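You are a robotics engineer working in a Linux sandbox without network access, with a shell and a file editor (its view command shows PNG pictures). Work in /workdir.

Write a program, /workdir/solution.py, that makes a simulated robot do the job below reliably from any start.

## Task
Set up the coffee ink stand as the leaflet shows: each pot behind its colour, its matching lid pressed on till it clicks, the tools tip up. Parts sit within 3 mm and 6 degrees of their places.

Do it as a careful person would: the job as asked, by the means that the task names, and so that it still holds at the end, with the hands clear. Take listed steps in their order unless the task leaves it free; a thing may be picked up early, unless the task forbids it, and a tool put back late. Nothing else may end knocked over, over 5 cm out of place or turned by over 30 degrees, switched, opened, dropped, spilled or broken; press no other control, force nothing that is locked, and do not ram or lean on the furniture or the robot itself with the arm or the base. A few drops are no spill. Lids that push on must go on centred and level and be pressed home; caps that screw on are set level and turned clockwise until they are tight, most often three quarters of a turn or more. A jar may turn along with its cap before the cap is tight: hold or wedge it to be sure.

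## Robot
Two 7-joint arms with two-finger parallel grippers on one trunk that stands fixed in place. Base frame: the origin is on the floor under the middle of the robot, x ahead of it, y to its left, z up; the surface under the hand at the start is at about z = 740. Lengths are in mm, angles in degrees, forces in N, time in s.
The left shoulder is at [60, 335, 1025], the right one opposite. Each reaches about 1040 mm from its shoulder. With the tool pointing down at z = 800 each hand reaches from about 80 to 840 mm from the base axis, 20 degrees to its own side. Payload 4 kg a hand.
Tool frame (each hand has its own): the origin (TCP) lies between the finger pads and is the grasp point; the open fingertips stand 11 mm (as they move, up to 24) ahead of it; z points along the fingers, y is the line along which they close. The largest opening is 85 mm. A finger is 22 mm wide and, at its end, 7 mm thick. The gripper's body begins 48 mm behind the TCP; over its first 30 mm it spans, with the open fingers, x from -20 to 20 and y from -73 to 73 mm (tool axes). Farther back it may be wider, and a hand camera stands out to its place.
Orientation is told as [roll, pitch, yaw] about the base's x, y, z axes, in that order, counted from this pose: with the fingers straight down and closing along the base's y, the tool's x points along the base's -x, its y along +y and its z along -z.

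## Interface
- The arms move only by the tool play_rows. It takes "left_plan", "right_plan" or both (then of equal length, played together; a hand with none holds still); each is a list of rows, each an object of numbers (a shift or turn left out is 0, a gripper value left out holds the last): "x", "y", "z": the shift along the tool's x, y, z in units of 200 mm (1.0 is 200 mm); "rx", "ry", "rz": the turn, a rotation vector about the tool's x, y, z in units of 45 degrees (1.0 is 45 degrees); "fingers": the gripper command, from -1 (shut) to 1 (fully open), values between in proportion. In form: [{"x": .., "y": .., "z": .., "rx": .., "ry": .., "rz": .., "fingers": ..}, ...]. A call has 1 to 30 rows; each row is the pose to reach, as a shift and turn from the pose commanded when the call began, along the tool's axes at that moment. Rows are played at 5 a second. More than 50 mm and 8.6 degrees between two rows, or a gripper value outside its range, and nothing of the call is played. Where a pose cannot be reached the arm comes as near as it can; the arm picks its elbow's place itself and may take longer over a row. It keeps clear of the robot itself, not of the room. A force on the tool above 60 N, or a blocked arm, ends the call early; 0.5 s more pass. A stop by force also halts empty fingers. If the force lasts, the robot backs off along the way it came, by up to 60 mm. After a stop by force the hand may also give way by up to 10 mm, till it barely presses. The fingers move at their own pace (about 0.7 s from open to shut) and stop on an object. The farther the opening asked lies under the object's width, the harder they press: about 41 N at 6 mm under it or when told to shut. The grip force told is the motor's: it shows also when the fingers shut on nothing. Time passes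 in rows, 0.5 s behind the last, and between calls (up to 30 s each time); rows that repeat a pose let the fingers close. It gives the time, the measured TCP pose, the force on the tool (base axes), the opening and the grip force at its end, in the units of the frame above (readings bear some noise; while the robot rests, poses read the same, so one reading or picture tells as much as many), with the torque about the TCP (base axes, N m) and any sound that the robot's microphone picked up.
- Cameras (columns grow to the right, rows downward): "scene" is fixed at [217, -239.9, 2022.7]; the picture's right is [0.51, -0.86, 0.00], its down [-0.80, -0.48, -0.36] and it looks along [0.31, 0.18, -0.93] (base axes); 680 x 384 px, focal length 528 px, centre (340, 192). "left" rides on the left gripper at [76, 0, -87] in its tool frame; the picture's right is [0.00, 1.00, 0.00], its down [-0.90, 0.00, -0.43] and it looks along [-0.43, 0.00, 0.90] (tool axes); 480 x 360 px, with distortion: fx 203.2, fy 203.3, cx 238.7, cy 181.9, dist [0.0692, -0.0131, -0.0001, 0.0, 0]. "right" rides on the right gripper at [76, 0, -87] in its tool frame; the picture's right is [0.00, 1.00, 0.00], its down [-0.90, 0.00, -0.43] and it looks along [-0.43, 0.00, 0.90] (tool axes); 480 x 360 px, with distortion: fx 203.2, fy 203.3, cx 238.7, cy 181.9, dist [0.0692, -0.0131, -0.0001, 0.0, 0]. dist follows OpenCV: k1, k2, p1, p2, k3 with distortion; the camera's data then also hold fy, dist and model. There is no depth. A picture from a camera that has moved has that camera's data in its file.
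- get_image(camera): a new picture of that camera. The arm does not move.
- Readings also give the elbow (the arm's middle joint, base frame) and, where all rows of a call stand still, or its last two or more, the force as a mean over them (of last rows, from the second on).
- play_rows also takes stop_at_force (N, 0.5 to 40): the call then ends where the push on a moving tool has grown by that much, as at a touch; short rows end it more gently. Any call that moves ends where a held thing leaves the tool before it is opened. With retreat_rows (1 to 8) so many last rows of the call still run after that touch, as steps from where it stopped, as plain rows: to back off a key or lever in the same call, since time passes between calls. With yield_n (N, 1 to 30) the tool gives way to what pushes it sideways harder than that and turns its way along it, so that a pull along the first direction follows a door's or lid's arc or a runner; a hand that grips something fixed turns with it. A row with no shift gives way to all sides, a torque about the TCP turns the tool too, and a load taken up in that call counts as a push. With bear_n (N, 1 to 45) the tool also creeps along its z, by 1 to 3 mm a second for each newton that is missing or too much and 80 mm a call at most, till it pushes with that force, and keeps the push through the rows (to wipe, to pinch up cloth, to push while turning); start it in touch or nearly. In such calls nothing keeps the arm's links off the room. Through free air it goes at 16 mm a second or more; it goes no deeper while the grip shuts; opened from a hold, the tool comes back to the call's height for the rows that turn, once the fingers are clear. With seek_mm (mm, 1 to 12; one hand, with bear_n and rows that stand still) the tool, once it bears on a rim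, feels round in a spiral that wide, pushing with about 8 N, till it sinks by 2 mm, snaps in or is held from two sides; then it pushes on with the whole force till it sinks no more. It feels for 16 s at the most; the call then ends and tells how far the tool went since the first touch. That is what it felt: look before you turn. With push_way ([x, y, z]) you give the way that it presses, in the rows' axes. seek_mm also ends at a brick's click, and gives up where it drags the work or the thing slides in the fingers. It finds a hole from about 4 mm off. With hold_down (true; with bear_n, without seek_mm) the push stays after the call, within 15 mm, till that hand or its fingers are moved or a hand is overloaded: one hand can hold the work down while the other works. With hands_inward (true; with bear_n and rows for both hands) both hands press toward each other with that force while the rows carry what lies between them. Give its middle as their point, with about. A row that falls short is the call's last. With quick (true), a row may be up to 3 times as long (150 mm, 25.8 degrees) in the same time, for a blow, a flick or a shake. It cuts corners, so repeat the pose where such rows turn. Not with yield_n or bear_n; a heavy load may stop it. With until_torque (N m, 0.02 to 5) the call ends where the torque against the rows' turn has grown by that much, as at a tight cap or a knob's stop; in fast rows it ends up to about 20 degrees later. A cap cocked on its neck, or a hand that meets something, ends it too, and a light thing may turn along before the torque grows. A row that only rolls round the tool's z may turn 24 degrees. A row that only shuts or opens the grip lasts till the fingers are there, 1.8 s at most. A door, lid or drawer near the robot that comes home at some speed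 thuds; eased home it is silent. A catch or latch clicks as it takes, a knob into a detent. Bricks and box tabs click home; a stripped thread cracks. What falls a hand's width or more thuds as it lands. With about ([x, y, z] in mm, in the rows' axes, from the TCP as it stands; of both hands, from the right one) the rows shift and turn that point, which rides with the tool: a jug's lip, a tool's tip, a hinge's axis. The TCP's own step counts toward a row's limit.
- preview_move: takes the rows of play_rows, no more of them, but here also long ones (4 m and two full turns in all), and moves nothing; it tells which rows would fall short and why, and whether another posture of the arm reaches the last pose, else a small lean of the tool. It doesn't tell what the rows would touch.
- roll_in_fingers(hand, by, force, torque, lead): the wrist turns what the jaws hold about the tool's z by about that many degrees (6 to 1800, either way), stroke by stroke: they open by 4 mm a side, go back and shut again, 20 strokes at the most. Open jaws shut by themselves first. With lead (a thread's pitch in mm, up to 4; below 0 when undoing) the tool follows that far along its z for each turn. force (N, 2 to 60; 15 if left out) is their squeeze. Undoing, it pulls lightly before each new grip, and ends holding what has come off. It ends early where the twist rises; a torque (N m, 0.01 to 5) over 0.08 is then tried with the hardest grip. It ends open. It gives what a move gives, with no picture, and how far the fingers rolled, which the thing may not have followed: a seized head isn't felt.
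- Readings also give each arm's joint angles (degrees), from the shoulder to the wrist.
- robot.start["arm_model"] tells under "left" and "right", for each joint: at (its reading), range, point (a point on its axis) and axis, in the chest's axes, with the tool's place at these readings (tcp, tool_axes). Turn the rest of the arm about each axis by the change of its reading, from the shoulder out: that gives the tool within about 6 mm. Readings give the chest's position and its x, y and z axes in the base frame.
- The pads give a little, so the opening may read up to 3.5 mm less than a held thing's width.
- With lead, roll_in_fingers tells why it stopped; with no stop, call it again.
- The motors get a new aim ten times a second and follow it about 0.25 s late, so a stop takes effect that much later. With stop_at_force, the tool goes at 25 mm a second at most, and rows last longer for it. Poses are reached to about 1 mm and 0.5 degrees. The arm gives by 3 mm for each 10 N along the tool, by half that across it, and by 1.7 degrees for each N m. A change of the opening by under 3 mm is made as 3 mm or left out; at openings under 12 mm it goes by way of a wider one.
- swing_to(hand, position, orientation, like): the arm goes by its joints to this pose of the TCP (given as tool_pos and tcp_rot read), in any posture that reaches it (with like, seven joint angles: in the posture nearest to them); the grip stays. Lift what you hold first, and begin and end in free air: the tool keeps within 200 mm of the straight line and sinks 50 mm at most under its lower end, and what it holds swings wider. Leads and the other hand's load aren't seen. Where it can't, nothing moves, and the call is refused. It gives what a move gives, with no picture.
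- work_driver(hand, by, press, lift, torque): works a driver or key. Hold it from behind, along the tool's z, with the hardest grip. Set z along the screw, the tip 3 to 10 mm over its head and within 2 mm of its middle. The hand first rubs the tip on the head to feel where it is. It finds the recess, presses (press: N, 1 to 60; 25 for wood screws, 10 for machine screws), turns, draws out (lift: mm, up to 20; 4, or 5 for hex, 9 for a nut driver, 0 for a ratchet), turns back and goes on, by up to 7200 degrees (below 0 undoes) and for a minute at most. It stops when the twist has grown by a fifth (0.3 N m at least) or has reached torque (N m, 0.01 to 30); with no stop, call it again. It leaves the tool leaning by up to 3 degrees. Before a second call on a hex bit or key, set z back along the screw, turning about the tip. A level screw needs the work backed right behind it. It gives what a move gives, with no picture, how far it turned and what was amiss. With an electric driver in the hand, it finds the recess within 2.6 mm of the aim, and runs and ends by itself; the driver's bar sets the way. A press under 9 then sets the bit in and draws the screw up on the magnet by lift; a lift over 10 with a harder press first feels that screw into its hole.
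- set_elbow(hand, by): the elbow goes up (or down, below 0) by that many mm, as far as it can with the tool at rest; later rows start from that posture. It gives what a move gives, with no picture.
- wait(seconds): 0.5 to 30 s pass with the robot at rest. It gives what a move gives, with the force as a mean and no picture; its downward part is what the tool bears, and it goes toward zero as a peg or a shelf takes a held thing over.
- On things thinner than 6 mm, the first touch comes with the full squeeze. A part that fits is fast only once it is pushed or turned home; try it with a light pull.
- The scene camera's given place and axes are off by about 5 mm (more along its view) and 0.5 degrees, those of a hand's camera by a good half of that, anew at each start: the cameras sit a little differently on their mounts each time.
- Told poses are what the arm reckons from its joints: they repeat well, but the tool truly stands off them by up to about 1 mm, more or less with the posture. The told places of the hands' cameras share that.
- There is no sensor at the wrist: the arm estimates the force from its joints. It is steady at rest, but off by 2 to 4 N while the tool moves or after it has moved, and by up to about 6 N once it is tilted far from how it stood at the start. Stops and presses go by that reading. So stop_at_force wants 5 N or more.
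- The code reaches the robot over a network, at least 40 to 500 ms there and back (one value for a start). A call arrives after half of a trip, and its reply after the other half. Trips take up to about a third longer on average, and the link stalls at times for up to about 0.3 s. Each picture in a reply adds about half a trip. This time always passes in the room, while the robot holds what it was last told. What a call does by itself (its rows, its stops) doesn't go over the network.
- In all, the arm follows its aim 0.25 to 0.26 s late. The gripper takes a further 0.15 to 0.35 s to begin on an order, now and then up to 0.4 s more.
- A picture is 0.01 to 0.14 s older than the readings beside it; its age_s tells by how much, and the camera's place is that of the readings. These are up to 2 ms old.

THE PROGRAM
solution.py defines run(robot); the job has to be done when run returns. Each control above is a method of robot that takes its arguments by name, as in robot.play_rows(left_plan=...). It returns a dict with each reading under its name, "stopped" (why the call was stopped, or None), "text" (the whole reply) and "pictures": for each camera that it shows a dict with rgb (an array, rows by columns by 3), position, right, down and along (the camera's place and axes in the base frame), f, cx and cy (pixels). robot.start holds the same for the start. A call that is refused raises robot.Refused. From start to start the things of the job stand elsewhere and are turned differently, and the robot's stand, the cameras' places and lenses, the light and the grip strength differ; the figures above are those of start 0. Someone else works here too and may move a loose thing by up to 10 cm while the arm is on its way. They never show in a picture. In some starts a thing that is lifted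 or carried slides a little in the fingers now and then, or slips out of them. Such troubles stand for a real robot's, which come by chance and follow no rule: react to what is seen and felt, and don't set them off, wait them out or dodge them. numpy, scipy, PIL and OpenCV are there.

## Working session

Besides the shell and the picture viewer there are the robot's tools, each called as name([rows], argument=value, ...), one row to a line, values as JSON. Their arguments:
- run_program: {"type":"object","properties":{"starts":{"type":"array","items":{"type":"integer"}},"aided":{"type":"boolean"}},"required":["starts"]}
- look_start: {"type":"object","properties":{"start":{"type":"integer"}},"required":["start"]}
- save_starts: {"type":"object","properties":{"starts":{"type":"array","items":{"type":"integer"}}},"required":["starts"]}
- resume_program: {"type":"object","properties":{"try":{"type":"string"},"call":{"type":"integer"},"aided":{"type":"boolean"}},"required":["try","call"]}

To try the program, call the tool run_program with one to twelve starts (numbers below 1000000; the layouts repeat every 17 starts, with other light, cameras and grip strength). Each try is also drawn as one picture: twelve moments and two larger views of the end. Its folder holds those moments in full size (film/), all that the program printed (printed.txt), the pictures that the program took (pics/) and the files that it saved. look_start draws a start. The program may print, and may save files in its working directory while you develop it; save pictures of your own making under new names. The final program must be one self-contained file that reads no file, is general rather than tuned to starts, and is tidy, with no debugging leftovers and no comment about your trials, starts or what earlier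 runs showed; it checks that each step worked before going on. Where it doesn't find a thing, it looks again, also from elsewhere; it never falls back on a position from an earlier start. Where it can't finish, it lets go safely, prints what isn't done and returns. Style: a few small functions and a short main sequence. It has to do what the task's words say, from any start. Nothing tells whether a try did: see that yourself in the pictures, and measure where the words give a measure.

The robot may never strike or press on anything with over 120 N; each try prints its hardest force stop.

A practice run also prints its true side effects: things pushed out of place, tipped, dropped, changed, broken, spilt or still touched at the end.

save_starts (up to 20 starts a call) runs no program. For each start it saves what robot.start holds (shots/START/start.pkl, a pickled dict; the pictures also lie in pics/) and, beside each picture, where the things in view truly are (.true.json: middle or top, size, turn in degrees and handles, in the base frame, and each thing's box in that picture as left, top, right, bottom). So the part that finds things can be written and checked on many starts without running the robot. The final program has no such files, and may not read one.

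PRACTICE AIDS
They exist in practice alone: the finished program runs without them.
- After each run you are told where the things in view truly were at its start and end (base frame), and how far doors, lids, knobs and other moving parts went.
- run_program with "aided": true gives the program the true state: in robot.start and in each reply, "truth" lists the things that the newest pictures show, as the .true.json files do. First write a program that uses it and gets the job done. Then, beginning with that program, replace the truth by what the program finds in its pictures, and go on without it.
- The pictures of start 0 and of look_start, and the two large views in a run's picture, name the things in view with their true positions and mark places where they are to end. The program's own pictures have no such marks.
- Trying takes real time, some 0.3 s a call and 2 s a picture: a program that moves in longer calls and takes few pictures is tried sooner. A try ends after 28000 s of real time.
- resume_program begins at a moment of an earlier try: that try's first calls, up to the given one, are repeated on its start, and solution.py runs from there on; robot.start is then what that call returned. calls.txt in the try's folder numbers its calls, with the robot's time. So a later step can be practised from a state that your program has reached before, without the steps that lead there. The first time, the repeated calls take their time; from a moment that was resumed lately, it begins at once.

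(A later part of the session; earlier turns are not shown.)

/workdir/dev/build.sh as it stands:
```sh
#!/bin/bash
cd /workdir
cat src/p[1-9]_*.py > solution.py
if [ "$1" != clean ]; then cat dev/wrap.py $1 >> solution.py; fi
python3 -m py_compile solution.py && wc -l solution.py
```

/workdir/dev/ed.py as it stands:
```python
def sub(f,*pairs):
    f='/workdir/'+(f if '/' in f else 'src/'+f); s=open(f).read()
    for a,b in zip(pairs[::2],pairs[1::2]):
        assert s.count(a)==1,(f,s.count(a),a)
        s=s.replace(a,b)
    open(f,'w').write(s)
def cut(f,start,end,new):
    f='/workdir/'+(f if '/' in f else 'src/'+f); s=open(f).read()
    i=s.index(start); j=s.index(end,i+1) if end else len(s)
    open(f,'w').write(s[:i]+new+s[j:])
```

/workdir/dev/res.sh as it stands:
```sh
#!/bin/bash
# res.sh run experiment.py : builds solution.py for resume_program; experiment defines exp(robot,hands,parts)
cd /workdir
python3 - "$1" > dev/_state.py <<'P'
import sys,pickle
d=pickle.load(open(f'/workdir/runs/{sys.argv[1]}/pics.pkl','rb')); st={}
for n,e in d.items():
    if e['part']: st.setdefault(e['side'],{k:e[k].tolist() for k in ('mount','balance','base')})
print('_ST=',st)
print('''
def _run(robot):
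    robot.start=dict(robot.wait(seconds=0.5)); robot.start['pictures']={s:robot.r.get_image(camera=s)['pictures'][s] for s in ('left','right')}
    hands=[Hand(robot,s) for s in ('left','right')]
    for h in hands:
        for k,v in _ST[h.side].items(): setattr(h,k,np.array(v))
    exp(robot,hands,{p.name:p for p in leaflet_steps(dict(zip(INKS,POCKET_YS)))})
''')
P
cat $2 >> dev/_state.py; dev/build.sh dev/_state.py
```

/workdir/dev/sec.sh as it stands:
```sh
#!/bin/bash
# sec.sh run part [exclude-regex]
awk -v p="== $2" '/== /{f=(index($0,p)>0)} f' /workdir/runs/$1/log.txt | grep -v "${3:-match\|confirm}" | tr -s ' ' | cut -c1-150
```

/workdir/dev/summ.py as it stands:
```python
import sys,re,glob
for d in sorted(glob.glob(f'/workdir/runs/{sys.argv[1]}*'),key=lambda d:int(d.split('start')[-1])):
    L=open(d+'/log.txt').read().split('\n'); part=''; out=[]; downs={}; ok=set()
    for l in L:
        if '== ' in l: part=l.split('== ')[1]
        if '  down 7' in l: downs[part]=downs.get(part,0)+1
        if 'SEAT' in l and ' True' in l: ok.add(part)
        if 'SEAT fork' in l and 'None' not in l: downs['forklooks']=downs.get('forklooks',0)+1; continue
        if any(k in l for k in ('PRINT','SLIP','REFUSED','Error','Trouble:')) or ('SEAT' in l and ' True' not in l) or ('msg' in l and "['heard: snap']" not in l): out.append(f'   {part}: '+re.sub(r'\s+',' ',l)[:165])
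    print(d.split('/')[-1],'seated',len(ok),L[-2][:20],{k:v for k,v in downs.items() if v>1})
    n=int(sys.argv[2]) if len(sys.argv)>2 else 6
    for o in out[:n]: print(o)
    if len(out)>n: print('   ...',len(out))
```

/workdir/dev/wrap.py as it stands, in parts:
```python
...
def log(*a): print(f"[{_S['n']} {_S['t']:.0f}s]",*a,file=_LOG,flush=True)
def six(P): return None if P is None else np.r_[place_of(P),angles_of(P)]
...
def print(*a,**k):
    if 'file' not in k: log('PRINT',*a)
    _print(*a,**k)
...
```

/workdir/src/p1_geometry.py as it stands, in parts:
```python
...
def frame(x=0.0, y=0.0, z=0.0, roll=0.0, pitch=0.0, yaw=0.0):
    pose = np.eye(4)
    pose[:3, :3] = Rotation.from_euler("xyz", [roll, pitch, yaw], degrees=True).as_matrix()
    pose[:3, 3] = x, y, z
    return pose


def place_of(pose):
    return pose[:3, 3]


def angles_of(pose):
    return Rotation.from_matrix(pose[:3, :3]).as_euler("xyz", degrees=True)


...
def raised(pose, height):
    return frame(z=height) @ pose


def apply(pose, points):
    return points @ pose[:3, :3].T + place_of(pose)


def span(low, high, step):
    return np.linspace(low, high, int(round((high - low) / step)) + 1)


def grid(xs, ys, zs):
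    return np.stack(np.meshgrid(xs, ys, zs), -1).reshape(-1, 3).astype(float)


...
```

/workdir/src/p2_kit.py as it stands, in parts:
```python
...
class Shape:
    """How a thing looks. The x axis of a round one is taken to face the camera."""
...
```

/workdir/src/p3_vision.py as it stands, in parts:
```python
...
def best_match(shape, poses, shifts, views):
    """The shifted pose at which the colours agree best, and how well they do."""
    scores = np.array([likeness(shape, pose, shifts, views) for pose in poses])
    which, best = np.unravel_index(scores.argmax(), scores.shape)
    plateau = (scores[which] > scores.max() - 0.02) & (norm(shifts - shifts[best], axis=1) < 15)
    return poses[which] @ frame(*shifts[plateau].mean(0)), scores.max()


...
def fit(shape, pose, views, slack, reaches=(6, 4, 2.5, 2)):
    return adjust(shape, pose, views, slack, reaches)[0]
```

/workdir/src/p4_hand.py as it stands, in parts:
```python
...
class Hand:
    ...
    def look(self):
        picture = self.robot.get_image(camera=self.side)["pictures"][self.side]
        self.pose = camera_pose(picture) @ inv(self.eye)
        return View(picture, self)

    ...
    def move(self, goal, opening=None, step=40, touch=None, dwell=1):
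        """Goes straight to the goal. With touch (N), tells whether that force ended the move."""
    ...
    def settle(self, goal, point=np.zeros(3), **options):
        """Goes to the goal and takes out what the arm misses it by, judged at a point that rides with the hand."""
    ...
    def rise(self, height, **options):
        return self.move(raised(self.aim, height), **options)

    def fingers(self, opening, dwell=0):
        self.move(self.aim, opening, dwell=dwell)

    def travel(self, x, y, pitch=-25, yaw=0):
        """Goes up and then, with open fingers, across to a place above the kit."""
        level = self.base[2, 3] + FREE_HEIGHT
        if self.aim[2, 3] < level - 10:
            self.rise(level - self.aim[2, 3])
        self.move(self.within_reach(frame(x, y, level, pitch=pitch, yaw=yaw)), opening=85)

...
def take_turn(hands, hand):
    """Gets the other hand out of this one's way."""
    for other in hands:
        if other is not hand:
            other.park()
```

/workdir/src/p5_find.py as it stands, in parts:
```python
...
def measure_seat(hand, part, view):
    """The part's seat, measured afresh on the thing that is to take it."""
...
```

run_program(starts=[8,10,12,13,15,16,25,42], aided=true)

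```text
start 8: the program ran to its end; ended at 816 s after 716 calls; force stops 0; side effects: none; picture: runs/021_start8/film.png
truly, at the start (base frame, mm): pale coffee ink pot middle [615.0, 220.0, 768.0], turned -90.0 degrees; light coffee ink pot middle [535.0, 140.0, 768.0], turned -90.0 degrees; strong coffee ink pot middle [535.0, 220.0, 768.0], turned -90.0 degrees; dark coffee ink pot middle [615.0, 140.0, 768.0], turned -90.0 degrees; rail post middle [695.0, 130.0, 784.0], turned -90.0 degrees; rail post middle [695.0, 70.0, 784.0], turned -90.0 degrees; tool rail middle [760.0, 100.0, 762.0], turned -90.0 degrees; inking fork middle [695.0, -240.0, 825.0], turned -90.0 degrees; wash brush middle [695.0, -170.0, 828.0], turned -90.0 degrees; dip pen middle [695.0, -110.0, 826.0], turned -90.0 degrees; pot lid middle [535.0, -320.0, 755.0], turned -90.0 degrees; pot lid middle [599.0, -313.0, 755.0], turned -100.0 degrees; pot lid middle [615.0, -240.0, 755.0], turned -90.0 degrees; pot lid middle [552.0, -222.0, 755.0], turned -90.0 degrees; ink stand base middle [565.0, -50.0, 760.0], turned -90.0 degrees; ink stand project board middle [635.0, -50.0, 764.0], turned -90.0 degrees
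truly, at the end (base frame, mm): pale coffee ink pot middle [542.0, 34.0, 776.0], turned -90.0 degrees; light coffee ink pot middle [542.0, -21.0, 776.0], turned -91.0 degrees; strong coffee ink pot middle [542.0, -77.0, 776.0], turned -90.0 degrees; dark coffee ink pot middle [542.0, -132.0, 776.0], turned -95.0 degrees; rail post middle [600.0, -142.0, 792.0], turned -90.0 degrees; rail post middle [599.0, 42.0, 792.0], turned -90.0 degrees; tool rail middle [599.0, -51.0, 818.0], turned -90.0 degrees; inking fork middle [598.0, -2.0, 833.0], turned -90.0 degrees; wash brush middle [599.0, -50.0, 836.0], turned -87.0 degrees; dip pen middle [599.0, -98.0, 834.0], turned -90.0 degrees; pot lid middle [542.0, 34.0, 794.0], turned -90.0 degrees; pot lid middle [542.0, -21.0, 794.0], turned -100.0 degrees; pot lid middle [542.0, -77.0, 794.0], turned -90.0 degrees; pot lid middle [542.0, -132.0, 794.0], turned -90.0 degrees; yellow t-shirt middle [669.0, -583.0, 774.0], its own corners (two of the hem, then the upper outer ends) [[738.0, -583.0, 742.0], [681.0, -583.0, 741.0], [641.0, -489.0, 741.0], [728.0, -665.0, 745.0]], the middle of its top edge [578.0, -577.0, 741.0], 21% lying open; ink stand base middle [566.0, -49.0, 760.0], turned -90.0 degrees
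The stand is set up.

start 10: the program ran to its end; ended at 425 s after 337 calls; force stops 0; side effects: none; picture: runs/021_start10/film.png
truly, at the start (base frame, mm): pale coffee ink pot middle [615.0, 220.0, 768.0], turned -90.0 degrees; light coffee ink pot middle [525.0, 152.0, 768.0], turned -135.0 degrees; strong coffee ink pot middle [535.0, 220.0, 768.0], turned -90.0 degrees; dark coffee ink pot middle [629.0, 156.0, 768.0], turned -166.0 degrees; rail post middle [695.0, 130.0, 784.0], turned -90.0 degrees; rail post middle [695.0, 70.0, 784.0], turned -90.0 degrees; tool rail middle [760.0, 100.0, 762.0], turned -90.0 degrees; inking fork middle [695.0, -240.0, 825.0], turned -90.0 degrees; wash brush middle [695.0, -170.0, 828.0], turned -90.0 degrees; dip pen middle [695.0, -110.0, 826.0], turned -90.0 degrees; pot lid middle [535.0, -320.0, 755.0], turned -90.0 degrees; pot lid middle [615.0, -320.0, 755.0], turned -90.0 degrees; pot lid middle [615.0, -240.0, 755.0], turned -90.0 degrees; pot lid middle [535.0, -240.0, 755.0], turned -90.0 degrees; ink stand base middle [565.0, -50.0, 760.0], turned -90.0 degrees; ink stand project board middle [635.0, -50.0, 764.0], turned -90.0 degrees
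truly, at the end (base frame, mm): pale coffee ink pot middle [542.0, 33.0, 776.0], turned -90.0 degrees; light coffee ink pot middle [542.0, -22.0, 776.0], turned -135.0 degrees; strong coffee ink pot middle [542.0, -77.0, 776.0], turned -90.0 degrees; dark coffee ink pot middle [542.0, -132.0, 776.0], turned -166.0 degrees; rail post middle [695.0, 130.0, 784.0], turned -90.0 degrees; rail post middle [695.0, 70.0, 784.0], turned -90.0 degrees; tool rail middle [760.0, 100.0, 762.0], turned -90.0 degrees; inking fork middle [695.0, -240.0, 825.0], turned -90.0 degrees; wash brush middle [695.0, -170.0, 828.0], turned -90.0 degrees; dip pen middle [695.0, -110.0, 826.0], turned -90.0 degrees; pot lid middle [535.0, -320.0, 755.0], turned -90.0 degrees; pot lid middle [542.0, -22.0, 794.0], turned -90.0 degrees; pot lid middle [542.0, -77.0, 794.0], turned -90.0 degrees; pot lid middle [542.0, -132.0, 794.0], turned -90.0 degrees; yellow t-shirt middle [669.0, -583.0, 774.0], its own corners (two of the hem, then the upper outer ends) [[738.0, -583.0, 742.0], [681.0, -583.0, 741.0], [641.0, -489.0, 741.0], [728.0, -665.0, 745.0]], the middle of its top edge [578.0, -577.0, 741.0], 21% lying open; ink stand base middle [566.0, -50.0, 760.0], turned -90.0 degrees
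orange lid: the right arm fell short: out of reach; looking again
Stopped: the right arm fell short: out of reach.
Not in place: orange lid, yellow lid, right post, left post, rail, pen, brush, fork.

start 12: the program ran to its end; ended at 3136 s after 2328 calls; force stops 0; side effects: none; picture: runs/021_start12/film.png
truly, at the start (base frame, mm): pale coffee ink pot middle [615.0, 270.0, 768.0], turned -90.0 degrees; light coffee ink pot middle [535.0, 190.0, 768.0], turned -90.0 degrees; strong coffee ink pot middle [535.0, 270.0, 768.0], turned -90.0 degrees; dark coffee ink pot middle [615.0, 190.0, 768.0], turned -90.0 degrees; rail post middle [695.0, 180.0, 784.0], turned -90.0 degrees; rail post middle [695.0, 120.0, 784.0], turned -90.0 degrees; tool rail middle [760.0, 150.0, 762.0], turned -90.0 degrees; inking fork middle [695.0, -190.0, 825.0], turned -90.0 degrees; wash brush middle [695.0, -120.0, 828.0], turned -90.0 degrees; dip pen middle [695.0, -60.0, 826.0], turned -90.0 degrees; pot lid middle [552.0, -251.0, 755.0], turned 29.0 degrees; pot lid middle [615.0, -270.0, 755.0], turned -90.0 degrees; pot lid middle [615.0, -190.0, 755.0], turned -90.0 degrees; pot lid middle [535.0, -190.0, 755.0], turned -90.0 degrees; ink stand base middle [565.0, 0.0, 760.0], turned -90.0 degrees; ink stand project board middle [635.0, 0.0, 764.0], turned -90.0 degrees
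truly, at the end (base frame, mm): pale coffee ink pot middle [542.0, 83.0, 776.0], turned -91.0 degrees; light coffee ink pot middle [542.0, 28.0, 776.0], turned -90.0 degrees; strong coffee ink pot middle [542.0, -27.0, 776.0], turned -90.0 degrees; dark coffee ink pot middle [541.0, -82.0, 776.0], turned -90.0 degrees; rail post middle [600.0, 91.0, 792.0], turned -91.0 degrees; rail post middle [600.0, -93.0, 792.0], turned -90.0 degrees; tool rail middle [600.0, -1.0, 818.0], turned -90.0 degrees; inking fork middle [594.0, 48.0, 833.0], turned -90.0 degrees; wash brush middle [602.0, -2.0, 836.0], turned -99.0 degrees; dip pen middle [600.0, -48.0, 834.0], turned -90.0 degrees; pot lid middle [542.0, 83.0, 794.0], turned 24.0 degrees; pot lid middle [542.0, 28.0, 794.0], turned -90.0 degrees; pot lid middle [542.0, -27.0, 794.0], turned -90.0 degrees; pot lid middle [541.0, -82.0, 794.0], turned -78.0 degrees; yellow t-shirt middle [669.0, -533.0, 774.0], its own corners (two of the hem, then the upper outer ends) [[738.0, -533.0, 742.0], [681.0, -533.0, 741.0], [640.0, -439.0, 741.0], [728.0, -615.0, 745.0]], the middle of its top edge [578.0, -528.0, 741.0], 21% lying open; ink stand base middle [565.0, 0.0, 760.0], turned -90.0 degrees
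yellow lid: the yellow lid is no longer where it was; looking again
fork: the fork is no longer where it was; looking again
fork: the fork is no longer where it was; looking again
Stopped: the fork could not be put in its place.
Not in place: fork.

start 13: the program ran to its end; ended at 774 s after 682 calls; force stops 0; side effects: none; picture: runs/021_start13/film.png
truly, at the start (base frame, mm): pale coffee ink pot middle [615.0, 170.0, 768.0], turned -90.0 degrees; light coffee ink pot middle [535.0, 90.0, 768.0], turned -90.0 degrees; strong coffee ink pot middle [535.0, 170.0, 768.0], turned -90.0 degrees; dark coffee ink pot middle [615.0, 90.0, 768.0], turned -90.0 degrees; rail post middle [695.0, 80.0, 784.0], turned -90.0 degrees; rail post middle [695.0, 20.0, 784.0], turned -90.0 degrees; tool rail middle [760.0, 50.0, 762.0], turned -90.0 degrees; inking fork middle [695.0, -290.0, 825.0], turned -90.0 degrees; wash brush middle [695.0, -220.0, 828.0], turned -90.0 degrees; dip pen middle [695.0, -160.0, 826.0], turned -90.0 degrees; pot lid middle [519.0, -384.0, 755.0], turned 67.0 degrees; pot lid middle [615.0, -370.0, 755.0], turned -90.0 degrees; pot lid middle [599.0, -272.0, 755.0], turned 13.0 degrees; pot lid middle [532.0, -281.0, 755.0], turned -127.0 degrees; ink stand base middle [565.0, -100.0, 760.0], turned -90.0 degrees; ink stand project board middle [635.0, -100.0, 764.0], turned -90.0 degrees
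truly, at the end (base frame, mm): pale coffee ink pot middle [542.0, -17.0, 776.0], turned -91.0 degrees; light coffee ink pot middle [542.0, -72.0, 776.0], turned -90.0 degrees; strong coffee ink pot middle [542.0, -127.0, 776.0], turned -90.0 degrees; dark coffee ink pot middle [542.0, -182.0, 776.0], turned -90.0 degrees; rail post middle [600.0, -8.0, 792.0], turned -90.0 degrees; rail post middle [600.0, -192.0, 792.0], turned -90.0 degrees; tool rail middle [600.0, -100.0, 818.0], turned -90.0 degrees; inking fork middle [599.0, -51.0, 833.0], turned -90.0 degrees; wash brush middle [600.0, -100.0, 836.0], turned -90.0 degrees; dip pen middle [600.0, -147.0, 834.0], turned -90.0 degrees; pot lid middle [542.0, -17.0, 794.0], turned 67.0 degrees; pot lid middle [542.0, -72.0, 794.0], turned -90.0 degrees; pot lid middle [542.0, -127.0, 794.0], turned 13.0 degrees; pot lid middle [542.0, -182.0, 794.0], turned -128.0 degrees; yellow t-shirt middle [669.0, -633.0, 774.0], its own corners (two of the hem, then the upper outer ends) [[738.0, -633.0, 742.0], [681.0, -633.0, 741.0], [640.0, -539.0, 741.0], [728.0, -715.0, 745.0]], the middle of its top edge [578.0, -628.0, 741.0], 21% lying open; ink stand base middle [565.0, -100.0, 760.0], turned -90.0 degrees
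The stand is set up.

start 15: the program ran to its end; ended at 973 s after 673 calls; force stops 0; side effects: none; picture: runs/021_start15/film.png
truly, at the start (base frame, mm): pale coffee ink pot middle [615.0, 170.0, 768.0], turned -90.0 degrees; light coffee ink pot middle [535.0, 90.0, 768.0], turned -90.0 degrees; strong coffee ink pot middle [547.0, 171.0, 768.0], turned 57.0 degrees; dark coffee ink pot middle [629.0, 100.0, 768.0], turned -79.0 degrees; rail post middle [695.0, 80.0, 784.0], turned -90.0 degrees; rail post middle [695.0, 20.0, 784.0], turned -90.0 degrees; tool rail middle [760.0, 50.0, 762.0], turned -90.0 degrees; inking fork middle [695.0, -290.0, 825.0], turned -90.0 degrees; wash brush middle [695.0, -220.0, 828.0], turned -90.0 degrees; dip pen middle [695.0, -160.0, 826.0], turned -90.0 degrees; pot lid middle [535.0, -370.0, 755.0], turned -90.0 degrees; pot lid middle [615.0, -370.0, 755.0], turned -90.0 degrees; pot lid middle [615.0, -290.0, 755.0], turned -90.0 degrees; pot lid middle [535.0, -290.0, 755.0], turned -90.0 degrees; ink stand base middle [565.0, -100.0, 760.0], turned -90.0 degrees; ink stand project board middle [635.0, -100.0, 764.0], turned -90.0 degrees
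truly, at the end (base frame, mm): pale coffee ink pot middle [542.0, -17.0, 776.0], turned -89.0 degrees; light coffee ink pot middle [541.0, -72.0, 776.0], turned -89.0 degrees; strong coffee ink pot middle [542.0, -127.0, 776.0], turned 57.0 degrees; dark coffee ink pot middle [542.0, -183.0, 776.0], turned -80.0 degrees; rail post middle [600.0, -8.0, 792.0], turned -90.0 degrees; rail post middle [600.0, -193.0, 792.0], turned -90.0 degrees; tool rail middle [600.0, -100.0, 818.0], turned -90.0 degrees; inking fork middle [598.0, -53.0, 833.0], turned -90.0 degrees; wash brush middle [600.0, -100.0, 836.0], turned -90.0 degrees; dip pen middle [600.0, -148.0, 834.0], turned -90.0 degrees; pot lid middle [542.0, -17.0, 794.0], turned -90.0 degrees; pot lid middle [541.0, -72.0, 794.0], turned -90.0 degrees; pot lid middle [542.0, -127.0, 794.0], turned -90.0 degrees; pot lid middle [542.0, -183.0, 794.0], turned -90.0 degrees; yellow t-shirt middle [669.0, -633.0, 774.0], its own corners (two of the hem, then the upper outer ends) [[738.0, -633.0, 742.0], [681.0, -633.0, 741.0], [641.0, -539.0, 741.0], [728.0, -715.0, 745.0]], the middle of its top edge [578.0, -627.0, 741.0], 21% lying open; ink stand base middle [566.0, -100.0, 760.0], turned -90.0 degrees
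The stand is set up.

start 16: the program ran to its end; ended at 1260 s after 941 calls; force stops 0; side effects: none; picture: runs/021_start16/film.png
truly, at the start (base frame, mm): pale coffee ink pot middle [615.0, 220.0, 768.0], turned -90.0 degrees; light coffee ink pot middle [535.0, 140.0, 768.0], turned -90.0 degrees; strong coffee ink pot middle [524.0, 208.0, 768.0], turned -5.0 degrees; dark coffee ink pot middle [627.0, 140.0, 768.0], turned 93.0 degrees; rail post middle [695.0, 130.0, 784.0], turned -90.0 degrees; rail post middle [695.0, 70.0, 784.0], turned -90.0 degrees; tool rail middle [760.0, 100.0, 762.0], turned -90.0 degrees; inking fork middle [695.0, -240.0, 825.0], turned -90.0 degrees; wash brush middle [695.0, -170.0, 828.0], turned -90.0 degrees; dip pen middle [695.0, -110.0, 826.0], turned -90.0 degrees; pot lid middle [535.0, -320.0, 755.0], turned -90.0 degrees; pot lid middle [615.0, -320.0, 755.0], turned -90.0 degrees; pot lid middle [615.0, -240.0, 755.0], turned -90.0 degrees; pot lid middle [535.0, -240.0, 755.0], turned -90.0 degrees; ink stand base middle [565.0, -50.0, 760.0], turned -90.0 degrees; ink stand project board middle [635.0, -50.0, 764.0], turned -90.0 degrees
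truly, at the end (base frame, mm): pale coffee ink pot middle [542.0, 32.0, 776.0], turned -90.0 degrees; light coffee ink pot middle [542.0, -23.0, 776.0], turned -90.0 degrees; strong coffee ink pot middle [542.0, -78.0, 776.0], turned -3.0 degrees; dark coffee ink pot middle [542.0, -133.0, 776.0], turned 93.0 degrees; rail post middle [600.0, 41.0, 792.0], turned -90.0 degrees; rail post middle [600.0, -143.0, 792.0], turned -90.0 degrees; tool rail middle [600.0, -51.0, 818.0], turned -90.0 degrees; inking fork middle [600.0, -3.0, 833.0], turned -90.0 degrees; wash brush middle [600.0, -50.0, 836.0], turned -90.0 degrees; dip pen middle [600.0, -99.0, 834.0], turned -90.0 degrees; pot lid middle [542.0, 32.0, 794.0], turned -90.0 degrees; pot lid middle [542.0, -23.0, 794.0], turned -99.0 degrees; pot lid middle [542.0, -78.0, 794.0], turned -79.0 degrees; pot lid middle [542.0, -133.0, 794.0], turned -90.0 degrees; yellow t-shirt middle [669.0, -583.0, 774.0], its own corners (two of the hem, then the upper outer ends) [[738.0, -583.0, 742.0], [681.0, -583.0, 741.0], [640.0, -489.0, 741.0], [728.0, -665.0, 745.0]], the middle of its top edge [578.0, -578.0, 741.0], 21% lying open; ink stand base middle [566.0, -51.0, 760.0], turned -90.0 degrees
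orange lid: the right arm fell short: stopped in row 6 (right hand): the held thing left the tool; looking again
Not in place: fork.

start 25: the program ran to its end; ended at 746 s after 676 calls; force stops 0; side effects: none; picture: runs/021_start25/film.png
truly, at the start (base frame, mm): pale coffee ink pot middle [615.0, 220.0, 768.0], turned -90.0 degrees; light coffee ink pot middle [535.0, 140.0, 768.0], turned -90.0 degrees; strong coffee ink pot middle [535.0, 220.0, 768.0], turned -90.0 degrees; dark coffee ink pot middle [615.0, 140.0, 768.0], turned -90.0 degrees; rail post middle [695.0, 130.0, 784.0], turned -90.0 degrees; rail post middle [695.0, 70.0, 784.0], turned -90.0 degrees; tool rail middle [760.0, 100.0, 762.0], turned -90.0 degrees; inking fork middle [695.0, -240.0, 825.0], turned -90.0 degrees; wash brush middle [695.0, -170.0, 828.0], turned -90.0 degrees; dip pen middle [695.0, -110.0, 826.0], turned -90.0 degrees; pot lid middle [535.0, -320.0, 755.0], turned -90.0 degrees; pot lid middle [599.0, -313.0, 755.0], turned -100.0 degrees; pot lid middle [615.0, -240.0, 755.0], turned -90.0 degrees; pot lid middle [552.0, -222.0, 755.0], turned -90.0 degrees; ink stand base middle [565.0, -50.0, 760.0], turned -90.0 degrees; ink stand project board middle [635.0, -50.0, 764.0], turned -90.0 degrees
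truly, at the end (base frame, mm): strong coffee ink pot middle [542.0, -78.0, 776.0], turned -95.0 degrees; dark coffee ink pot middle [542.0, -133.0, 776.0], turned -95.0 degrees; rail post middle [599.0, 41.0, 792.0], turned -90.0 degrees; rail post middle [600.0, -143.0, 792.0], turned -90.0 degrees; tool rail middle [599.0, -50.0, 818.0], turned -90.0 degrees; inking fork middle [599.0, -3.0, 833.0], turned -90.0 degrees; wash brush middle [599.0, -51.0, 836.0], turned -90.0 degrees; dip pen middle [599.0, -99.0, 834.0], turned -90.0 degrees; pot lid middle [541.0, 32.0, 794.0], turned -93.0 degrees; pot lid middle [542.0, -23.0, 794.0], turned -100.0 degrees; pot lid middle [542.0, -78.0, 794.0], turned -90.0 degrees; pot lid middle [542.0, -133.0, 794.0], turned -90.0 degrees; yellow t-shirt middle [669.0, -583.0, 774.0], its own corners (two of the hem, then the upper outer ends) [[738.0, -583.0, 742.0], [681.0, -583.0, 741.0], [641.0, -489.0, 741.0], [728.0, -665.0, 745.0]], the middle of its top edge [578.0, -577.0, 741.0], 21% lying open; ink stand base middle [566.0, -50.0, 760.0], turned -90.0 degrees
yellow lid: the yellow lid is no longer where it was; looking again
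The stand is set up.

start 42: the program ran to its end; ended at 512 s after 380 calls; force stops 0; side effects: none; picture: runs/021_start42/film.png
truly, at the start (base frame, mm): pale coffee ink pot middle [615.0, 220.0, 768.0], turned -90.0 degrees; light coffee ink pot middle [535.0, 140.0, 768.0], turned -90.0 degrees; strong coffee ink pot middle [535.0, 220.0, 768.0], turned -90.0 degrees; dark coffee ink pot middle [615.0, 140.0, 768.0], turned -90.0 degrees; rail post middle [695.0, 130.0, 784.0], turned -90.0 degrees; rail post middle [695.0, 70.0, 784.0], turned -90.0 degrees; tool rail middle [760.0, 100.0, 762.0], turned -90.0 degrees; inking fork middle [695.0, -240.0, 825.0], turned -90.0 degrees; wash brush middle [695.0, -170.0, 828.0], turned -90.0 degrees; dip pen middle [695.0, -110.0, 826.0], turned -90.0 degrees; pot lid middle [535.0, -320.0, 755.0], turned -90.0 degrees; pot lid middle [599.0, -313.0, 755.0], turned -100.0 degrees; pot lid middle [615.0, -240.0, 755.0], turned -90.0 degrees; pot lid middle [552.0, -222.0, 755.0], turned -90.0 degrees; ink stand base middle [565.0, -50.0, 760.0], turned -90.0 degrees; ink stand project board middle [635.0, -50.0, 764.0], turned -90.0 degrees
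truly, at the end (base frame, mm): strong coffee ink pot middle [542.0, -78.0, 776.0], turned -87.0 degrees; dark coffee ink pot middle [542.0, -132.0, 776.0], turned -89.0 degrees; rail post middle [695.0, 130.0, 784.0], turned -90.0 degrees; rail post middle [695.0, 70.0, 784.0], turned -90.0 degrees; tool rail middle [760.0, 100.0, 762.0], turned -90.0 degrees; inking fork middle [695.0, -240.0, 825.0], turned -90.0 degrees; wash brush middle [695.0, -170.0, 828.0], turned -90.0 degrees; dip pen middle [695.0, -110.0, 826.0], turned -90.0 degrees; pot lid middle [542.0, 33.0, 794.0], turned -90.0 degrees; pot lid middle [542.0, -22.0, 794.0], turned -100.0 degrees; pot lid middle [542.0, -78.0, 794.0], turned -90.0 degrees; pot lid middle [542.0, -132.0, 794.0], turned -90.0 degrees; yellow t-shirt middle [669.0, -583.0, 774.0], its own corners (two of the hem, then the upper outer ends) [[738.0, -583.0, 742.0], [681.0, -583.0, 741.0], [641.0, -489.0, 741.0], [728.0, -665.0, 745.0]], the middle of its top edge [578.0, -577.0, 741.0], 21% lying open; ink stand base middle [566.0, -50.0, 760.0], turned -90.0 degrees
yellow lid: the right arm fell short: out of reach; looking again
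Stopped: the right arm fell short: out of reach.
Not in place: yellow lid, right post, left post, rail, pen, brush, fork.
```

```bash
cd /workdir; dev/sec.sh 021_start10 "orange lid" | tail -9 | cut -c1-250; grep "msg" runs/021_start10/log.txt | tail -3 | cut -c1-330; grep "msg" runs/021_start42/log.txt | tail -3 | cut -c1-330;  for s in 12 16; do echo s$s; grep "SEAT fork" runs/021_start$s/log.txt | tr -s ' ' | cut -d' ' -f1,5- | (head -9; echo; tail -3); done; grep -h calib runs/021_start12/log.txt; python3 dev/summ.py 021 0 | grep seated
```

```text
[320 399s] hold [ 0.2 -1.6 0.1 -0. 0. 0. ] 0.91
[324 404s] down 7 True [-0.9 1.5 1.7] F [0.1, 0.9, 0.2]
[332 415s] down 12 True [541.2 -23.8 825.4] F [-0.6, 0.4, 2.2]
[333 416s] down 20 True [541.7 -23.4 825.3] F [-0.5, 0.2, 3.4]
[334 418s] msg right [542.0, -23.1, 823.7] ['heard: snap']
[334 418s] PRINT orange lid: the right arm fell short: out of reach; looking again
[335 420s] PRINT Stopped: the right arm fell short: out of reach.
[337 424s] PRINT Not in place: orange lid, yellow lid, right post, left post, rail, pen, brush, fork.
[337 424s] end
[231 291s]   msg right [541.2, -134.3, 824.1] ['heard: snap']
[283 354s]   msg right [540.4, -79.4, 824.0] ['heard: snap']
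[334 418s]   msg right [542.0, -23.1, 823.7] ['heard: snap']
[285 381s]   msg right [540.6, -76.0, 824.1] ['heard: snap']
[325 435s]   msg right [539.9, -20.3, 823.9] ['heard: snap']
[377 505s]   msg right [541.0, 35.2, 823.4] ['heard: snap']
s12
[662 [ 3.2 0.7 1. -0.1 -1.1 6.1] False true-this [2.7 0. 0.4] tilt 0
[686 [ 3.3 0.7 1.7 0.2 -1.9 1.2] False true-this [ 1.2 -1.2 0.5] tilt 0
[706 [ 6.1 0.8 1.1 0.2 -8.3 1.3] False true-this [-4.8 -1.2 0.5] tilt 5
[723 [ 4.4 0.7 1.7 0.2 -0.9 4.1] False true-this [ 4.2 -1.2 0.5] tilt 1
[744 [ 5.6 0.1 1.4 -0. -2.6 2.7] False true-this [ 2.2 -2.2 0.5] tilt 0
[763 [ 4.8 0.3 1.3 0.1 -2.3 2.5] False true-this [ 2.2 -2.2 0.5] tilt 0
[786 [ 1.1 -0.4 1.3 -0.2 5.5 -0.1] False true-this [ 8.2 -2.2 0.5] tilt 5
[809 [ 1.1 -0.4 1.1 -0.2 5.6 0.1] False true-this [ 9.2 -2.2 0.5] tilt 6
[827 [ 1.4 0.1 1.4 0. 5. -0.8] False true-this [ 8.2 -2.2 0.5] tilt 5

s16
[697 [ 4.1 -1.2 1.6 -0.8 -1.3 0.7] False true-this [ 1.6 -0.3 -0.3] tilt 0
[718 [ 5.1 -1.4 1.9 -0.4 -3.8 -2.6] False true-this [-1.4 -0.3 -0.3] tilt 1
[735 [ 2.3 -0.4 1.2 0. -6.8 -0. ] False true-this [-8.4 -0.3 -0.3] tilt 7
[752 [ 1.8 -0.3 1. -0. 0.2 2.4] False true-this [ 0.6 -0.3 -0.3] tilt 0
[769 [ 5.8 0.9 2.7 -0.2 -9.2 4.6] False true-this [-7.4 -0.3 -0.3] tilt 6
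[789 [ 1.7 0.2 1.4 -0.3 -0.6 2.6] True true-this [-0.4 0.7 -0.3] tilt 1
[793 [ 5.1 1. 1. 0. -2.8 5. ] False true-this [-0.4 0.7 -0.3] tilt 1
[818 [ 0.5 -0.1 1.6 -0.2 4.4 -3.9] False true-this [ 5.6 -0.3 -0.3] tilt 4
[841 [ 5.6 -1.1 1.8 -0.4 -2.6 -3.4] False true-this [ 1.6 -0.3 -0.3] tilt 0

[17 24s] calib right [564.2   0.1 748.4   0.1  -0.1  -0.2] [-0.8 -0.7  3.4  0.   0.1  0.5] [101.2 100.7  98.2]
[31 43s] calib left [565.    1.1 748.2   0.2  -0.2   0.2] [-1.2  0.   3.8 -0.3  0.3 -0.2] [ 97.8 100.4 101.8]
021_start8 seated 15 [716 816s] end {'fork': 2, 'forklooks': 7}
021_start10 seated 6 [337 424s] end {}
021_start12 seated 14 [2328 3136s] end {'orange pot': 3, 'rail': 2, 'fork': 6, 'forklooks': 84}
021_start13 seated 15 [682 774s] end {'forklooks': 3}
021_start15 seated 15 [673 973s] end {'orange pot': 3, 'forklooks': 4}
021_start16 seated 15 [941 1260s] end {'black pot': 2, 'orange pot': 3, 'fork': 2, 'forklooks': 14}
021_start25 seated 15 [676 746s] end {'black pot': 2, 'brush': 2, 'forklooks': 3}
021_start42 seated 7 [380 512s] end {}
```

```bash
cd /workdir/dev; cat > x2.py <<'E'
def exp(robot,hands,parts):
    hand=hands[0]; fork=parts['fork']; take_turn(hands,hand)
    heights = span(78, 138, 4)
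    FP=Shape([("white", grid([-0.7, 0.7], 0, heights)), ("not white", grid([-4, 4], 0, heights))],[grid(face, 0, heights) for face in (-1.7, 1.7)])
    def st():
        v=hand.look()
        g,s=best_match(FP,[seat@frame(pitch=l) for l in span(-8,8,.5)],grid(span(-2,2,.5),0,0),[v])
        o=inv(seat)@fit(FP,g,[v],[1,0,0,0,2,0],(3,2))
        return '%.1f/%.1f'%tuple(apply(o,grid(0,0,[76,140]))[:,0])
    pinch = frame(z=128, yaw=90 * hand.sign)
    grip = hand.base @ fork.seat @ pinch
    hand.travel(*place_of(grip)[:2], pitch=0, yaw=angles_of(grip)[2])
    hand.move(raised(grip, 55), opening=50)
    seat=measure_seat(hand, fork, hand.look()); grip = seat @ pinch
    hand.settle(grip, step=5, touch=10)
    for mode in 'AAABBBCCCDDD':
        hand.fingers(12); hand.fingers(0)
        hand.settle(raised(grip, 3), place_of(inv(pinch)))
        hand.rise(-6, step=2, touch=5)
        if mode=='C': hand.rise(1)
        o=six(inv(seat)@hand.pose@inv(pinch))
        if mode=='A': hand.fingers(6, dwell=6); hand.fingers(14)
        if mode=='D': hand.fingers(4.5, dwell=12); w=hand.opening; log(w)
        hand.fingers(50); r=[st()]
        for w in (3,15): robot.wait(seconds=w); r.append(st())
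        log(mode,o[[0,2,4]].round(2).tolist(),r)
E
./res.sh 021_start12 dev/x2.py
```

```text
983 solution.py
```

resume_program(try="021_start12", call=827, aided=true)

```text
start 12: the program ran to its end; ended at 1389 s after 150 calls; force stops 0; side effects: none; picture: runs/022_start12/film.png
truly, at the start (base frame, mm): pale coffee ink pot middle [615.0, 270.0, 768.0], turned -90.0 degrees; light coffee ink pot middle [535.0, 190.0, 768.0], turned -90.0 degrees; strong coffee ink pot middle [535.0, 270.0, 768.0], turned -90.0 degrees; dark coffee ink pot middle [615.0, 190.0, 768.0], turned -90.0 degrees; rail post middle [695.0, 180.0, 784.0], turned -90.0 degrees; rail post middle [695.0, 120.0, 784.0], turned -90.0 degrees; tool rail middle [760.0, 150.0, 762.0], turned -90.0 degrees; inking fork middle [695.0, -190.0, 825.0], turned -90.0 degrees; wash brush middle [695.0, -120.0, 828.0], turned -90.0 degrees; dip pen middle [695.0, -60.0, 826.0], turned -90.0 degrees; pot lid middle [552.0, -251.0, 755.0], turned 29.0 degrees; pot lid middle [615.0, -270.0, 755.0], turned -90.0 degrees; pot lid middle [615.0, -190.0, 755.0], turned -90.0 degrees; pot lid middle [535.0, -190.0, 755.0], turned -90.0 degrees; ink stand base middle [565.0, 0.0, 760.0], turned -90.0 degrees; ink stand project board middle [635.0, 0.0, 764.0], turned -90.0 degrees
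truly, at the end (base frame, mm): pale coffee ink pot middle [542.0, 83.0, 776.0], turned -90.0 degrees; light coffee ink pot middle [542.0, 28.0, 776.0], turned -89.0 degrees; strong coffee ink pot middle [542.0, -27.0, 776.0], turned -90.0 degrees; dark coffee ink pot middle [542.0, -82.0, 776.0], turned -90.0 degrees; rail post middle [600.0, 92.0, 792.0], turned -91.0 degrees; rail post middle [600.0, -92.0, 792.0], turned -90.0 degrees; tool rail middle [600.0, 0.0, 818.0], turned -90.0 degrees; inking fork middle [594.0, 48.0, 833.0], turned -90.0 degrees; wash brush middle [600.0, 0.0, 836.0], turned -90.0 degrees; dip pen middle [600.0, -47.0, 834.0], turned -90.0 degrees; pot lid middle [542.0, 83.0, 794.0], turned 24.0 degrees; pot lid middle [542.0, 28.0, 794.0], turned -90.0 degrees; pot lid middle [542.0, -27.0, 794.0], turned -90.0 degrees; pot lid middle [542.0, -82.0, 794.0], turned -78.0 degrees; ink stand base middle [566.0, 0.0, 760.0], turned -90.0 degrees; ink stand project board middle [635.0, 0.0, 764.0], turned -90.0 degrees
```

```bash
cd /workdir; grep -v "down 5" runs/022_start12/log.txt | cut -d' ' -f3- | cut -c1-200
```

```text
  sight 4 [ 2.1  0.5  0.   0.   0.  -0.2] 0.8
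A [0.49, 0.06, 0.02] ['-5.6/-11.9', '-5.5/-11.8', '-5.6/-11.9']
A [0.29, -0.04, 0.02] ['-5.6/-10.9', '-7.2/-12.4', '-10.1/-16.3']
A [0.29, 0.06, 0.02] ['-0.0/-0.4', '-0.6/0.2', '-0.4/-0.2']
B [0.46, -2.24, 0.12] ['-0.6/0.1', '-0.1/-0.3', '-0.2/-0.4']
B [-0.14, -2.74, 0.12] ['6.4/11.0', '6.5/10.8', '7.1/11.5']
B [0.46, -2.84, 0.12] ['6.4/11.7', '6.5/10.9', '6.7/11.0']
C [0.9, -2.94, -0.08] ['0.1/0.9', '-0.0/0.1', '0.2/-0.2']
C [0.56, -1.84, 0.12] ['0.1/-0.7', '-0.2/-0.6', '-0.2/-0.5']
C [-0.11, -2.14, 0.02] ['-5.9/-12.4', '-5.8/-12.4', '-6.0/-12.5']
2.5
D [0.41, -1.94, -0.08] ['-1.3/-0.9', '-0.5/-0.1', '-0.4/-0.2']
2.5
D [-0.42, -2.74, 0.02] ['-5.9/-12.5', '-7.1/-11.5', '-6.4/-12.4']
2.5
D [-0.32, -2.54, 0.02] ['-10.0/-15.8', '-9.8/-15.8', '-9.7/-15.8']
end
```

```bash
cd /workdir/dev; python3 - <<'E'
from ed import *
cut('dev/x2.py',"    for mode in",None,'''    for pinched,gap in [(0,4.5)]*2+[(1,4.5),(0,4.5),(0,4.5),(0,5),(0,5.5),(0,6),(0,7),(1,4),(0,4),(0,3.5),(1,5),(1,5),(1,4.5),(1,4.5)]:
        hand.fingers(12)
        if pinched:
            hand.fingers(0)
            hand.settle(raised(grip, 3), place_of(inv(pinch)))
            hand.settle(grip, place_of(inv(pinch)))
            hand.fingers(12)
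        o=six(inv(seat)@hand.pose@inv(pinch))
        hand.fingers(gap, dwell=8); w=hand.opening; f=_S['last']['left_finger_force']
        hand.fingers(50); robot.wait(seconds=1)
        log(pinched,gap,w,f,o[[0,2,4]].round(2).tolist(),st(),[(t['centre'][0],t['tilt']) for t in _S['truth'] if 'fork' in t['name']])
''')
E
./res.sh 021_start12 dev/x2.py
```

```text
983 solution.py
```

resume_program(try="021_start12", call=827, aided=true)

```text
start 12: the program ran to its end; ended at 1196 s after 123 calls; force stops 0; side effects: none; picture: runs/023_start12/film.png
truly, at the start (base frame, mm): pale coffee ink pot middle [615.0, 270.0, 768.0], turned -90.0 degrees; light coffee ink pot middle [535.0, 190.0, 768.0], turned -90.0 degrees; strong coffee ink pot middle [535.0, 270.0, 768.0], turned -90.0 degrees; dark coffee ink pot middle [615.0, 190.0, 768.0], turned -90.0 degrees; rail post middle [695.0, 180.0, 784.0], turned -90.0 degrees; rail post middle [695.0, 120.0, 784.0], turned -90.0 degrees; tool rail middle [760.0, 150.0, 762.0], turned -90.0 degrees; inking fork middle [695.0, -190.0, 825.0], turned -90.0 degrees; wash brush middle [695.0, -120.0, 828.0], turned -90.0 degrees; dip pen middle [695.0, -60.0, 826.0], turned -90.0 degrees; pot lid middle [552.0, -251.0, 755.0], turned 29.0 degrees; pot lid middle [615.0, -270.0, 755.0], turned -90.0 degrees; pot lid middle [615.0, -190.0, 755.0], turned -90.0 degrees; pot lid middle [535.0, -190.0, 755.0], turned -90.0 degrees; ink stand base middle [565.0, 0.0, 760.0], turned -90.0 degrees; ink stand project board middle [635.0, 0.0, 764.0], turned -90.0 degrees
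truly, at the end (base frame, mm): pale coffee ink pot middle [542.0, 83.0, 776.0], turned -90.0 degrees; light coffee ink pot middle [542.0, 28.0, 776.0], turned -89.0 degrees; strong coffee ink pot middle [542.0, -27.0, 776.0], turned -90.0 degrees; dark coffee ink pot middle [542.0, -82.0, 776.0], turned -90.0 degrees; rail post middle [600.0, 92.0, 792.0], turned -91.0 degrees; rail post middle [600.0, -92.0, 792.0], turned -90.0 degrees; tool rail middle [600.0, 0.0, 818.0], turned -90.0 degrees; inking fork middle [601.0, 47.0, 833.0], turned -90.0 degrees; wash brush middle [600.0, 0.0, 836.0], turned -90.0 degrees; dip pen middle [600.0, -48.0, 834.0], turned -90.0 degrees; pot lid middle [542.0, 83.0, 794.0], turned 24.0 degrees; pot lid middle [542.0, 28.0, 794.0], turned -90.0 degrees; pot lid middle [542.0, -27.0, 794.0], turned -90.0 degrees; pot lid middle [542.0, -82.0, 794.0], turned -78.0 degrees; ink stand base middle [566.0, 0.0, 760.0], turned -90.0 degrees; ink stand project board middle [635.0, 0.0, 764.0], turned -90.0 degrees
```

```bash
cd /workdir; grep -v "down 5" runs/023_start12/log.txt | cut -d' ' -f3- | cut -c1-200
```

```text
  sight 4 [ 2.3  0.4  0.   0.   0.  -0.2] 0.79
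0 4.5 4.8 0.0 [0.01, 0.39, 0.02] 6.4/10.8 [(608.0, 6)]
0 4.5 4.4 0.0 [0.01, 0.39, 0.02] 0.5/0.3 [(601.0, 1)]
1 4.5 4.0 0.1 [0.11, 0.19, 0.02] -5.9/-12.3 [(594.0, 5)]
0 4.5 4.4 0.1 [0.11, 0.29, 0.02] -5.9/-12.7 [(594.0, 6)]
0 4.5 4.4 0.0 [0.11, 0.29, 0.02] -6.2/-12.9 [(594.0, 7)]
0 5 5.5 0.0 [0.11, 0.29, 0.02] 5.4/10.0 [(607.0, 4)]
0 5.5 4.8 0.1 [0.11, 0.19, 0.02] -7.0/-11.6 [(593.0, 8)]
0 6 6.5 0.2 [0.11, 0.19, 0.02] -6.5/-11.9 [(593.0, 8)]
0 7 6.5 0.1 [0.11, 0.29, 0.02] -7.0/-14.8 [(593.0, 9)]
1 4 4.0 0.1 [-0.84, -0.51, 0.22] -1.8/-0.7 [(600.0, 0)]
0 4 4.8 0.0 [-0.84, -0.41, 0.22] -1.6/-1.1 [(600.0, 0)]
0 3.5 2.9 0.1 [-0.84, -0.41, 0.22] 7.8/12.7 [(607.0, 7)]
1 5 6.1 0.1 [0.36, -0.41, -0.18] -0.2/-0.2 [(601.0, 0)]
1 5 6.1 0.2 [0.36, 0.09, -0.18] 6.1/10.7 [(607.0, 5)]
1 4.5 4.0 0.1 [-0.97, -1.11, 0.32] 7.2/11.8 [(607.0, 6)]
1 4.5 4.0 0.0 [0.34, 0.79, -0.08] -0.3/-0.3 [(601.0, 0)]
end
```

```bash
cd /workdir; cat > solution.py <<'E'
def run(robot):
    print([l for l in robot.start['text'].split('\n') if not l.startswith(('left','chest'))])
    r=robot.wait(seconds=1)
    print({k:r[k] for k in ('right_tool_pos','right_force')})
E
grep -h "down [1-4][0-9]\|snap" runs/021_start{10,42,8}/log.txt | tr -s ' ' | cut -d' ' -f3- | head -40; grep -h "press_lid" runs/021_start10/moves.txt | tail -8 | tr -s ' '
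```

```text
down 12 True [ 541.6 -134.2 825.2] F [0.3, 0.7, 2.3]
msg right [541.2, -134.3, 824.1] ['heard: snap']
down 20 True [ 541.2 -134.3 824.1] F [-0.6, 0.3, 2.3]
down 12 True [540.4 -79.7 825.4] F [-0.3, 0.4, 1.6]
down 20 True [540.7 -79.4 825.3] F [-0.3, 0.2, 1.7]
msg right [540.4, -79.4, 824.0] ['heard: snap']
down 28 True [540.4 -79.4 824. ] F [-0.8, -0.6, 3.2]
down 12 True [541.2 -23.8 825.4] F [-0.6, 0.4, 2.2]
down 20 True [541.7 -23.4 825.3] F [-0.5, 0.2, 3.4]
msg right [542.0, -23.1, 823.7] ['heard: snap']
down 12 True [ 539.7 -132.1 825.1] F [-0.4, 0.7, 1.3]
down 20 True [ 539.8 -131.9 825.1] F [-0.4, 1.8, 0.6]
msg right [539.5, -131.8, 823.8] ['heard: snap']
down 28 True [ 539.5 -131.8 823.8] F [-0.9, -0.7, 3.5]
down 12 True [540. -76.5 825.3] F [-1.8, 0.1, 3.0]
msg right [540.6, -76.0, 824.1] ['heard: snap']
down 20 True [540.6 -76. 824.1] F [-0.2, 0.7, 0.2]
down 12 True [540.1 -20.8 825.2] F [-1.3, -0.8, 2.5]
msg right [539.9, -20.3, 823.9] ['heard: snap']
down 20 True [539.9 -20.3 823.9] F [-0.7, 0.1, 2.1]
down 12 True [540.7 34.1 825.3] F [0.2, -0.4, 2.2]
down 20 True [540.9 34.6 825.3] F [0.0, -0.8, 1.1]
msg right [541.0, 35.2, 823.4] ['heard: snap']
down 12 True [ 541.4 -133.5 824.7] F [-1.8, -0.6, 0.5]
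msg right [542.5, -132.9, 823.7] ['heard: snap']
down 20 True [ 542.5 -132.9 823.7] F [-2.6, 0.4, -1.2]
down 12 True [542.1 -79.4 824.6] F [-0.3, -1.8, -1.5]
msg right [542.8, -78.9, 823.7] ['heard: snap']
down 20 True [542.8 -78.9 823.7] F [-2.3, 0.6, -2.9]
down 12 True [542.4 -23.6 824.9] F [-1.8, -1.6, 0.5]
msg right [542.3, -23.7, 823.8] ['heard: snap']
down 20 True [542.3 -23.7 823.8] F [-1.9, 0.8, -0.7]
down 12 True [542.3 31.4 824.9] F [-1.8, -0.4, -0.4]
msg right [542.3, 31.5, 823.7] ['heard: snap']
down 20 True [542.3 31.5 823.7] F [-2.2, -0.1, 0.0]
284 r rise<press_lid<install [ 0.6 0. -0.8] [0.0, 0.0, -0.0]
327 r press_lid<install<run [ 0.1 0.3 -1. ] [0.07, 0.06, 0.14]
328 r settle<press_lid<install [ 0.2 -0.6 -0.3] [0.07, -0.04, 0.14]
329 r settle<press_lid<install [-0.4 1. -0.4] [0.07, -0.04, 0.14]
330 r settle<press_lid<install [-0.2 -0.1 -0.4] [-0.23, 0.06, -0.26]
331 r settle<press_lid<install [ 0.7 -0.2 1.6] [0.07, -0.04, 0.14]
332 r rise<press_lid<install 12 STOP [0. 0. 0.] [0.0, 0.0, 0.0]
333 r rise<press_lid<install 20 STOP [0. 0. 0.] [0.0, 0.0, 0.0]
```

resume_program(try="021_start10", call=334)

```text
start 10: the program ran to its end; ended at 420 s after 1 calls; force stops 0; side effects: ink lid is still touched; picture: runs/024_start10/film.png
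truly, at the start (base frame, mm): pale coffee ink pot middle [615.0, 220.0, 768.0], turned -90.0 degrees; light coffee ink pot middle [525.0, 152.0, 768.0], turned -135.0 degrees; strong coffee ink pot middle [535.0, 220.0, 768.0], turned -90.0 degrees; dark coffee ink pot middle [629.0, 156.0, 768.0], turned -166.0 degrees; rail post middle [695.0, 130.0, 784.0], turned -90.0 degrees; rail post middle [695.0, 70.0, 784.0], turned -90.0 degrees; tool rail middle [760.0, 100.0, 762.0], turned -90.0 degrees; inking fork middle [695.0, -240.0, 825.0], turned -90.0 degrees; wash brush middle [695.0, -170.0, 828.0], turned -90.0 degrees; dip pen middle [695.0, -110.0, 826.0], turned -90.0 degrees; pot lid middle [535.0, -320.0, 755.0], turned -90.0 degrees; pot lid middle [615.0, -320.0, 755.0], turned -90.0 degrees; pot lid middle [615.0, -240.0, 755.0], turned -90.0 degrees; pot lid middle [535.0, -240.0, 755.0], turned -90.0 degrees; ink stand base middle [565.0, -50.0, 760.0], turned -90.0 degrees; ink stand project board middle [635.0, -50.0, 764.0], turned -90.0 degrees
truly, at the end (base frame, mm): pale coffee ink pot middle [542.0, 33.0, 776.0], turned -90.0 degrees; light coffee ink pot middle [542.0, -21.0, 776.0], turned -135.0 degrees; strong coffee ink pot middle [542.0, -77.0, 776.0], turned -90.0 degrees; dark coffee ink pot middle [542.0, -132.0, 776.0], turned -166.0 degrees; rail post middle [695.0, 130.0, 784.0], turned -90.0 degrees; rail post middle [695.0, 70.0, 784.0], turned -90.0 degrees; tool rail middle [760.0, 100.0, 762.0], turned -90.0 degrees; inking fork middle [695.0, -240.0, 825.0], turned -90.0 degrees; wash brush middle [695.0, -170.0, 828.0], turned -90.0 degrees; dip pen middle [695.0, -110.0, 826.0], turned -90.0 degrees; pot lid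 middle [535.0, -320.0, 755.0], turned -90.0 degrees; pot lid middle [542.0, -21.0, 794.0], turned -90.0 degrees; pot lid middle [542.0, -77.0, 794.0], turned -90.0 degrees; pot lid middle [542.0, -132.0, 794.0], turned -90.0 degrees; ink stand base middle [566.0, -50.0, 760.0], turned -90.0 degrees; ink stand project board middle [635.0, -50.0, 764.0], turned -90.0 degrees
['t: 418.4', 'right_tool_pos: [542.0, -23.1, 823.7]', 'right_tcp_rot: [0.1, -0.5, 0.2]', 'right_force: [-5.3, -4.8, 29.3]', 'right_ft_torque: [-0.25, 0.1, 0.23]', 'right_grip_width: 0.0', 'right_finger_force: 21.7', 'right_joint angles: [11.2, 55.4, -43.5, 75.7, 39.4, 63.6, 120.9]', 'right_elbow: [398.8, -269.9, 1266.9]', "right joints allow a turn about the tool's z of: [360.0, -70.0]", 'heard: snap']
{'right_tool_pos': [542.3, -23.0, 823.7], 'right_force': [-4.7, -4.6, 29.1]}
```

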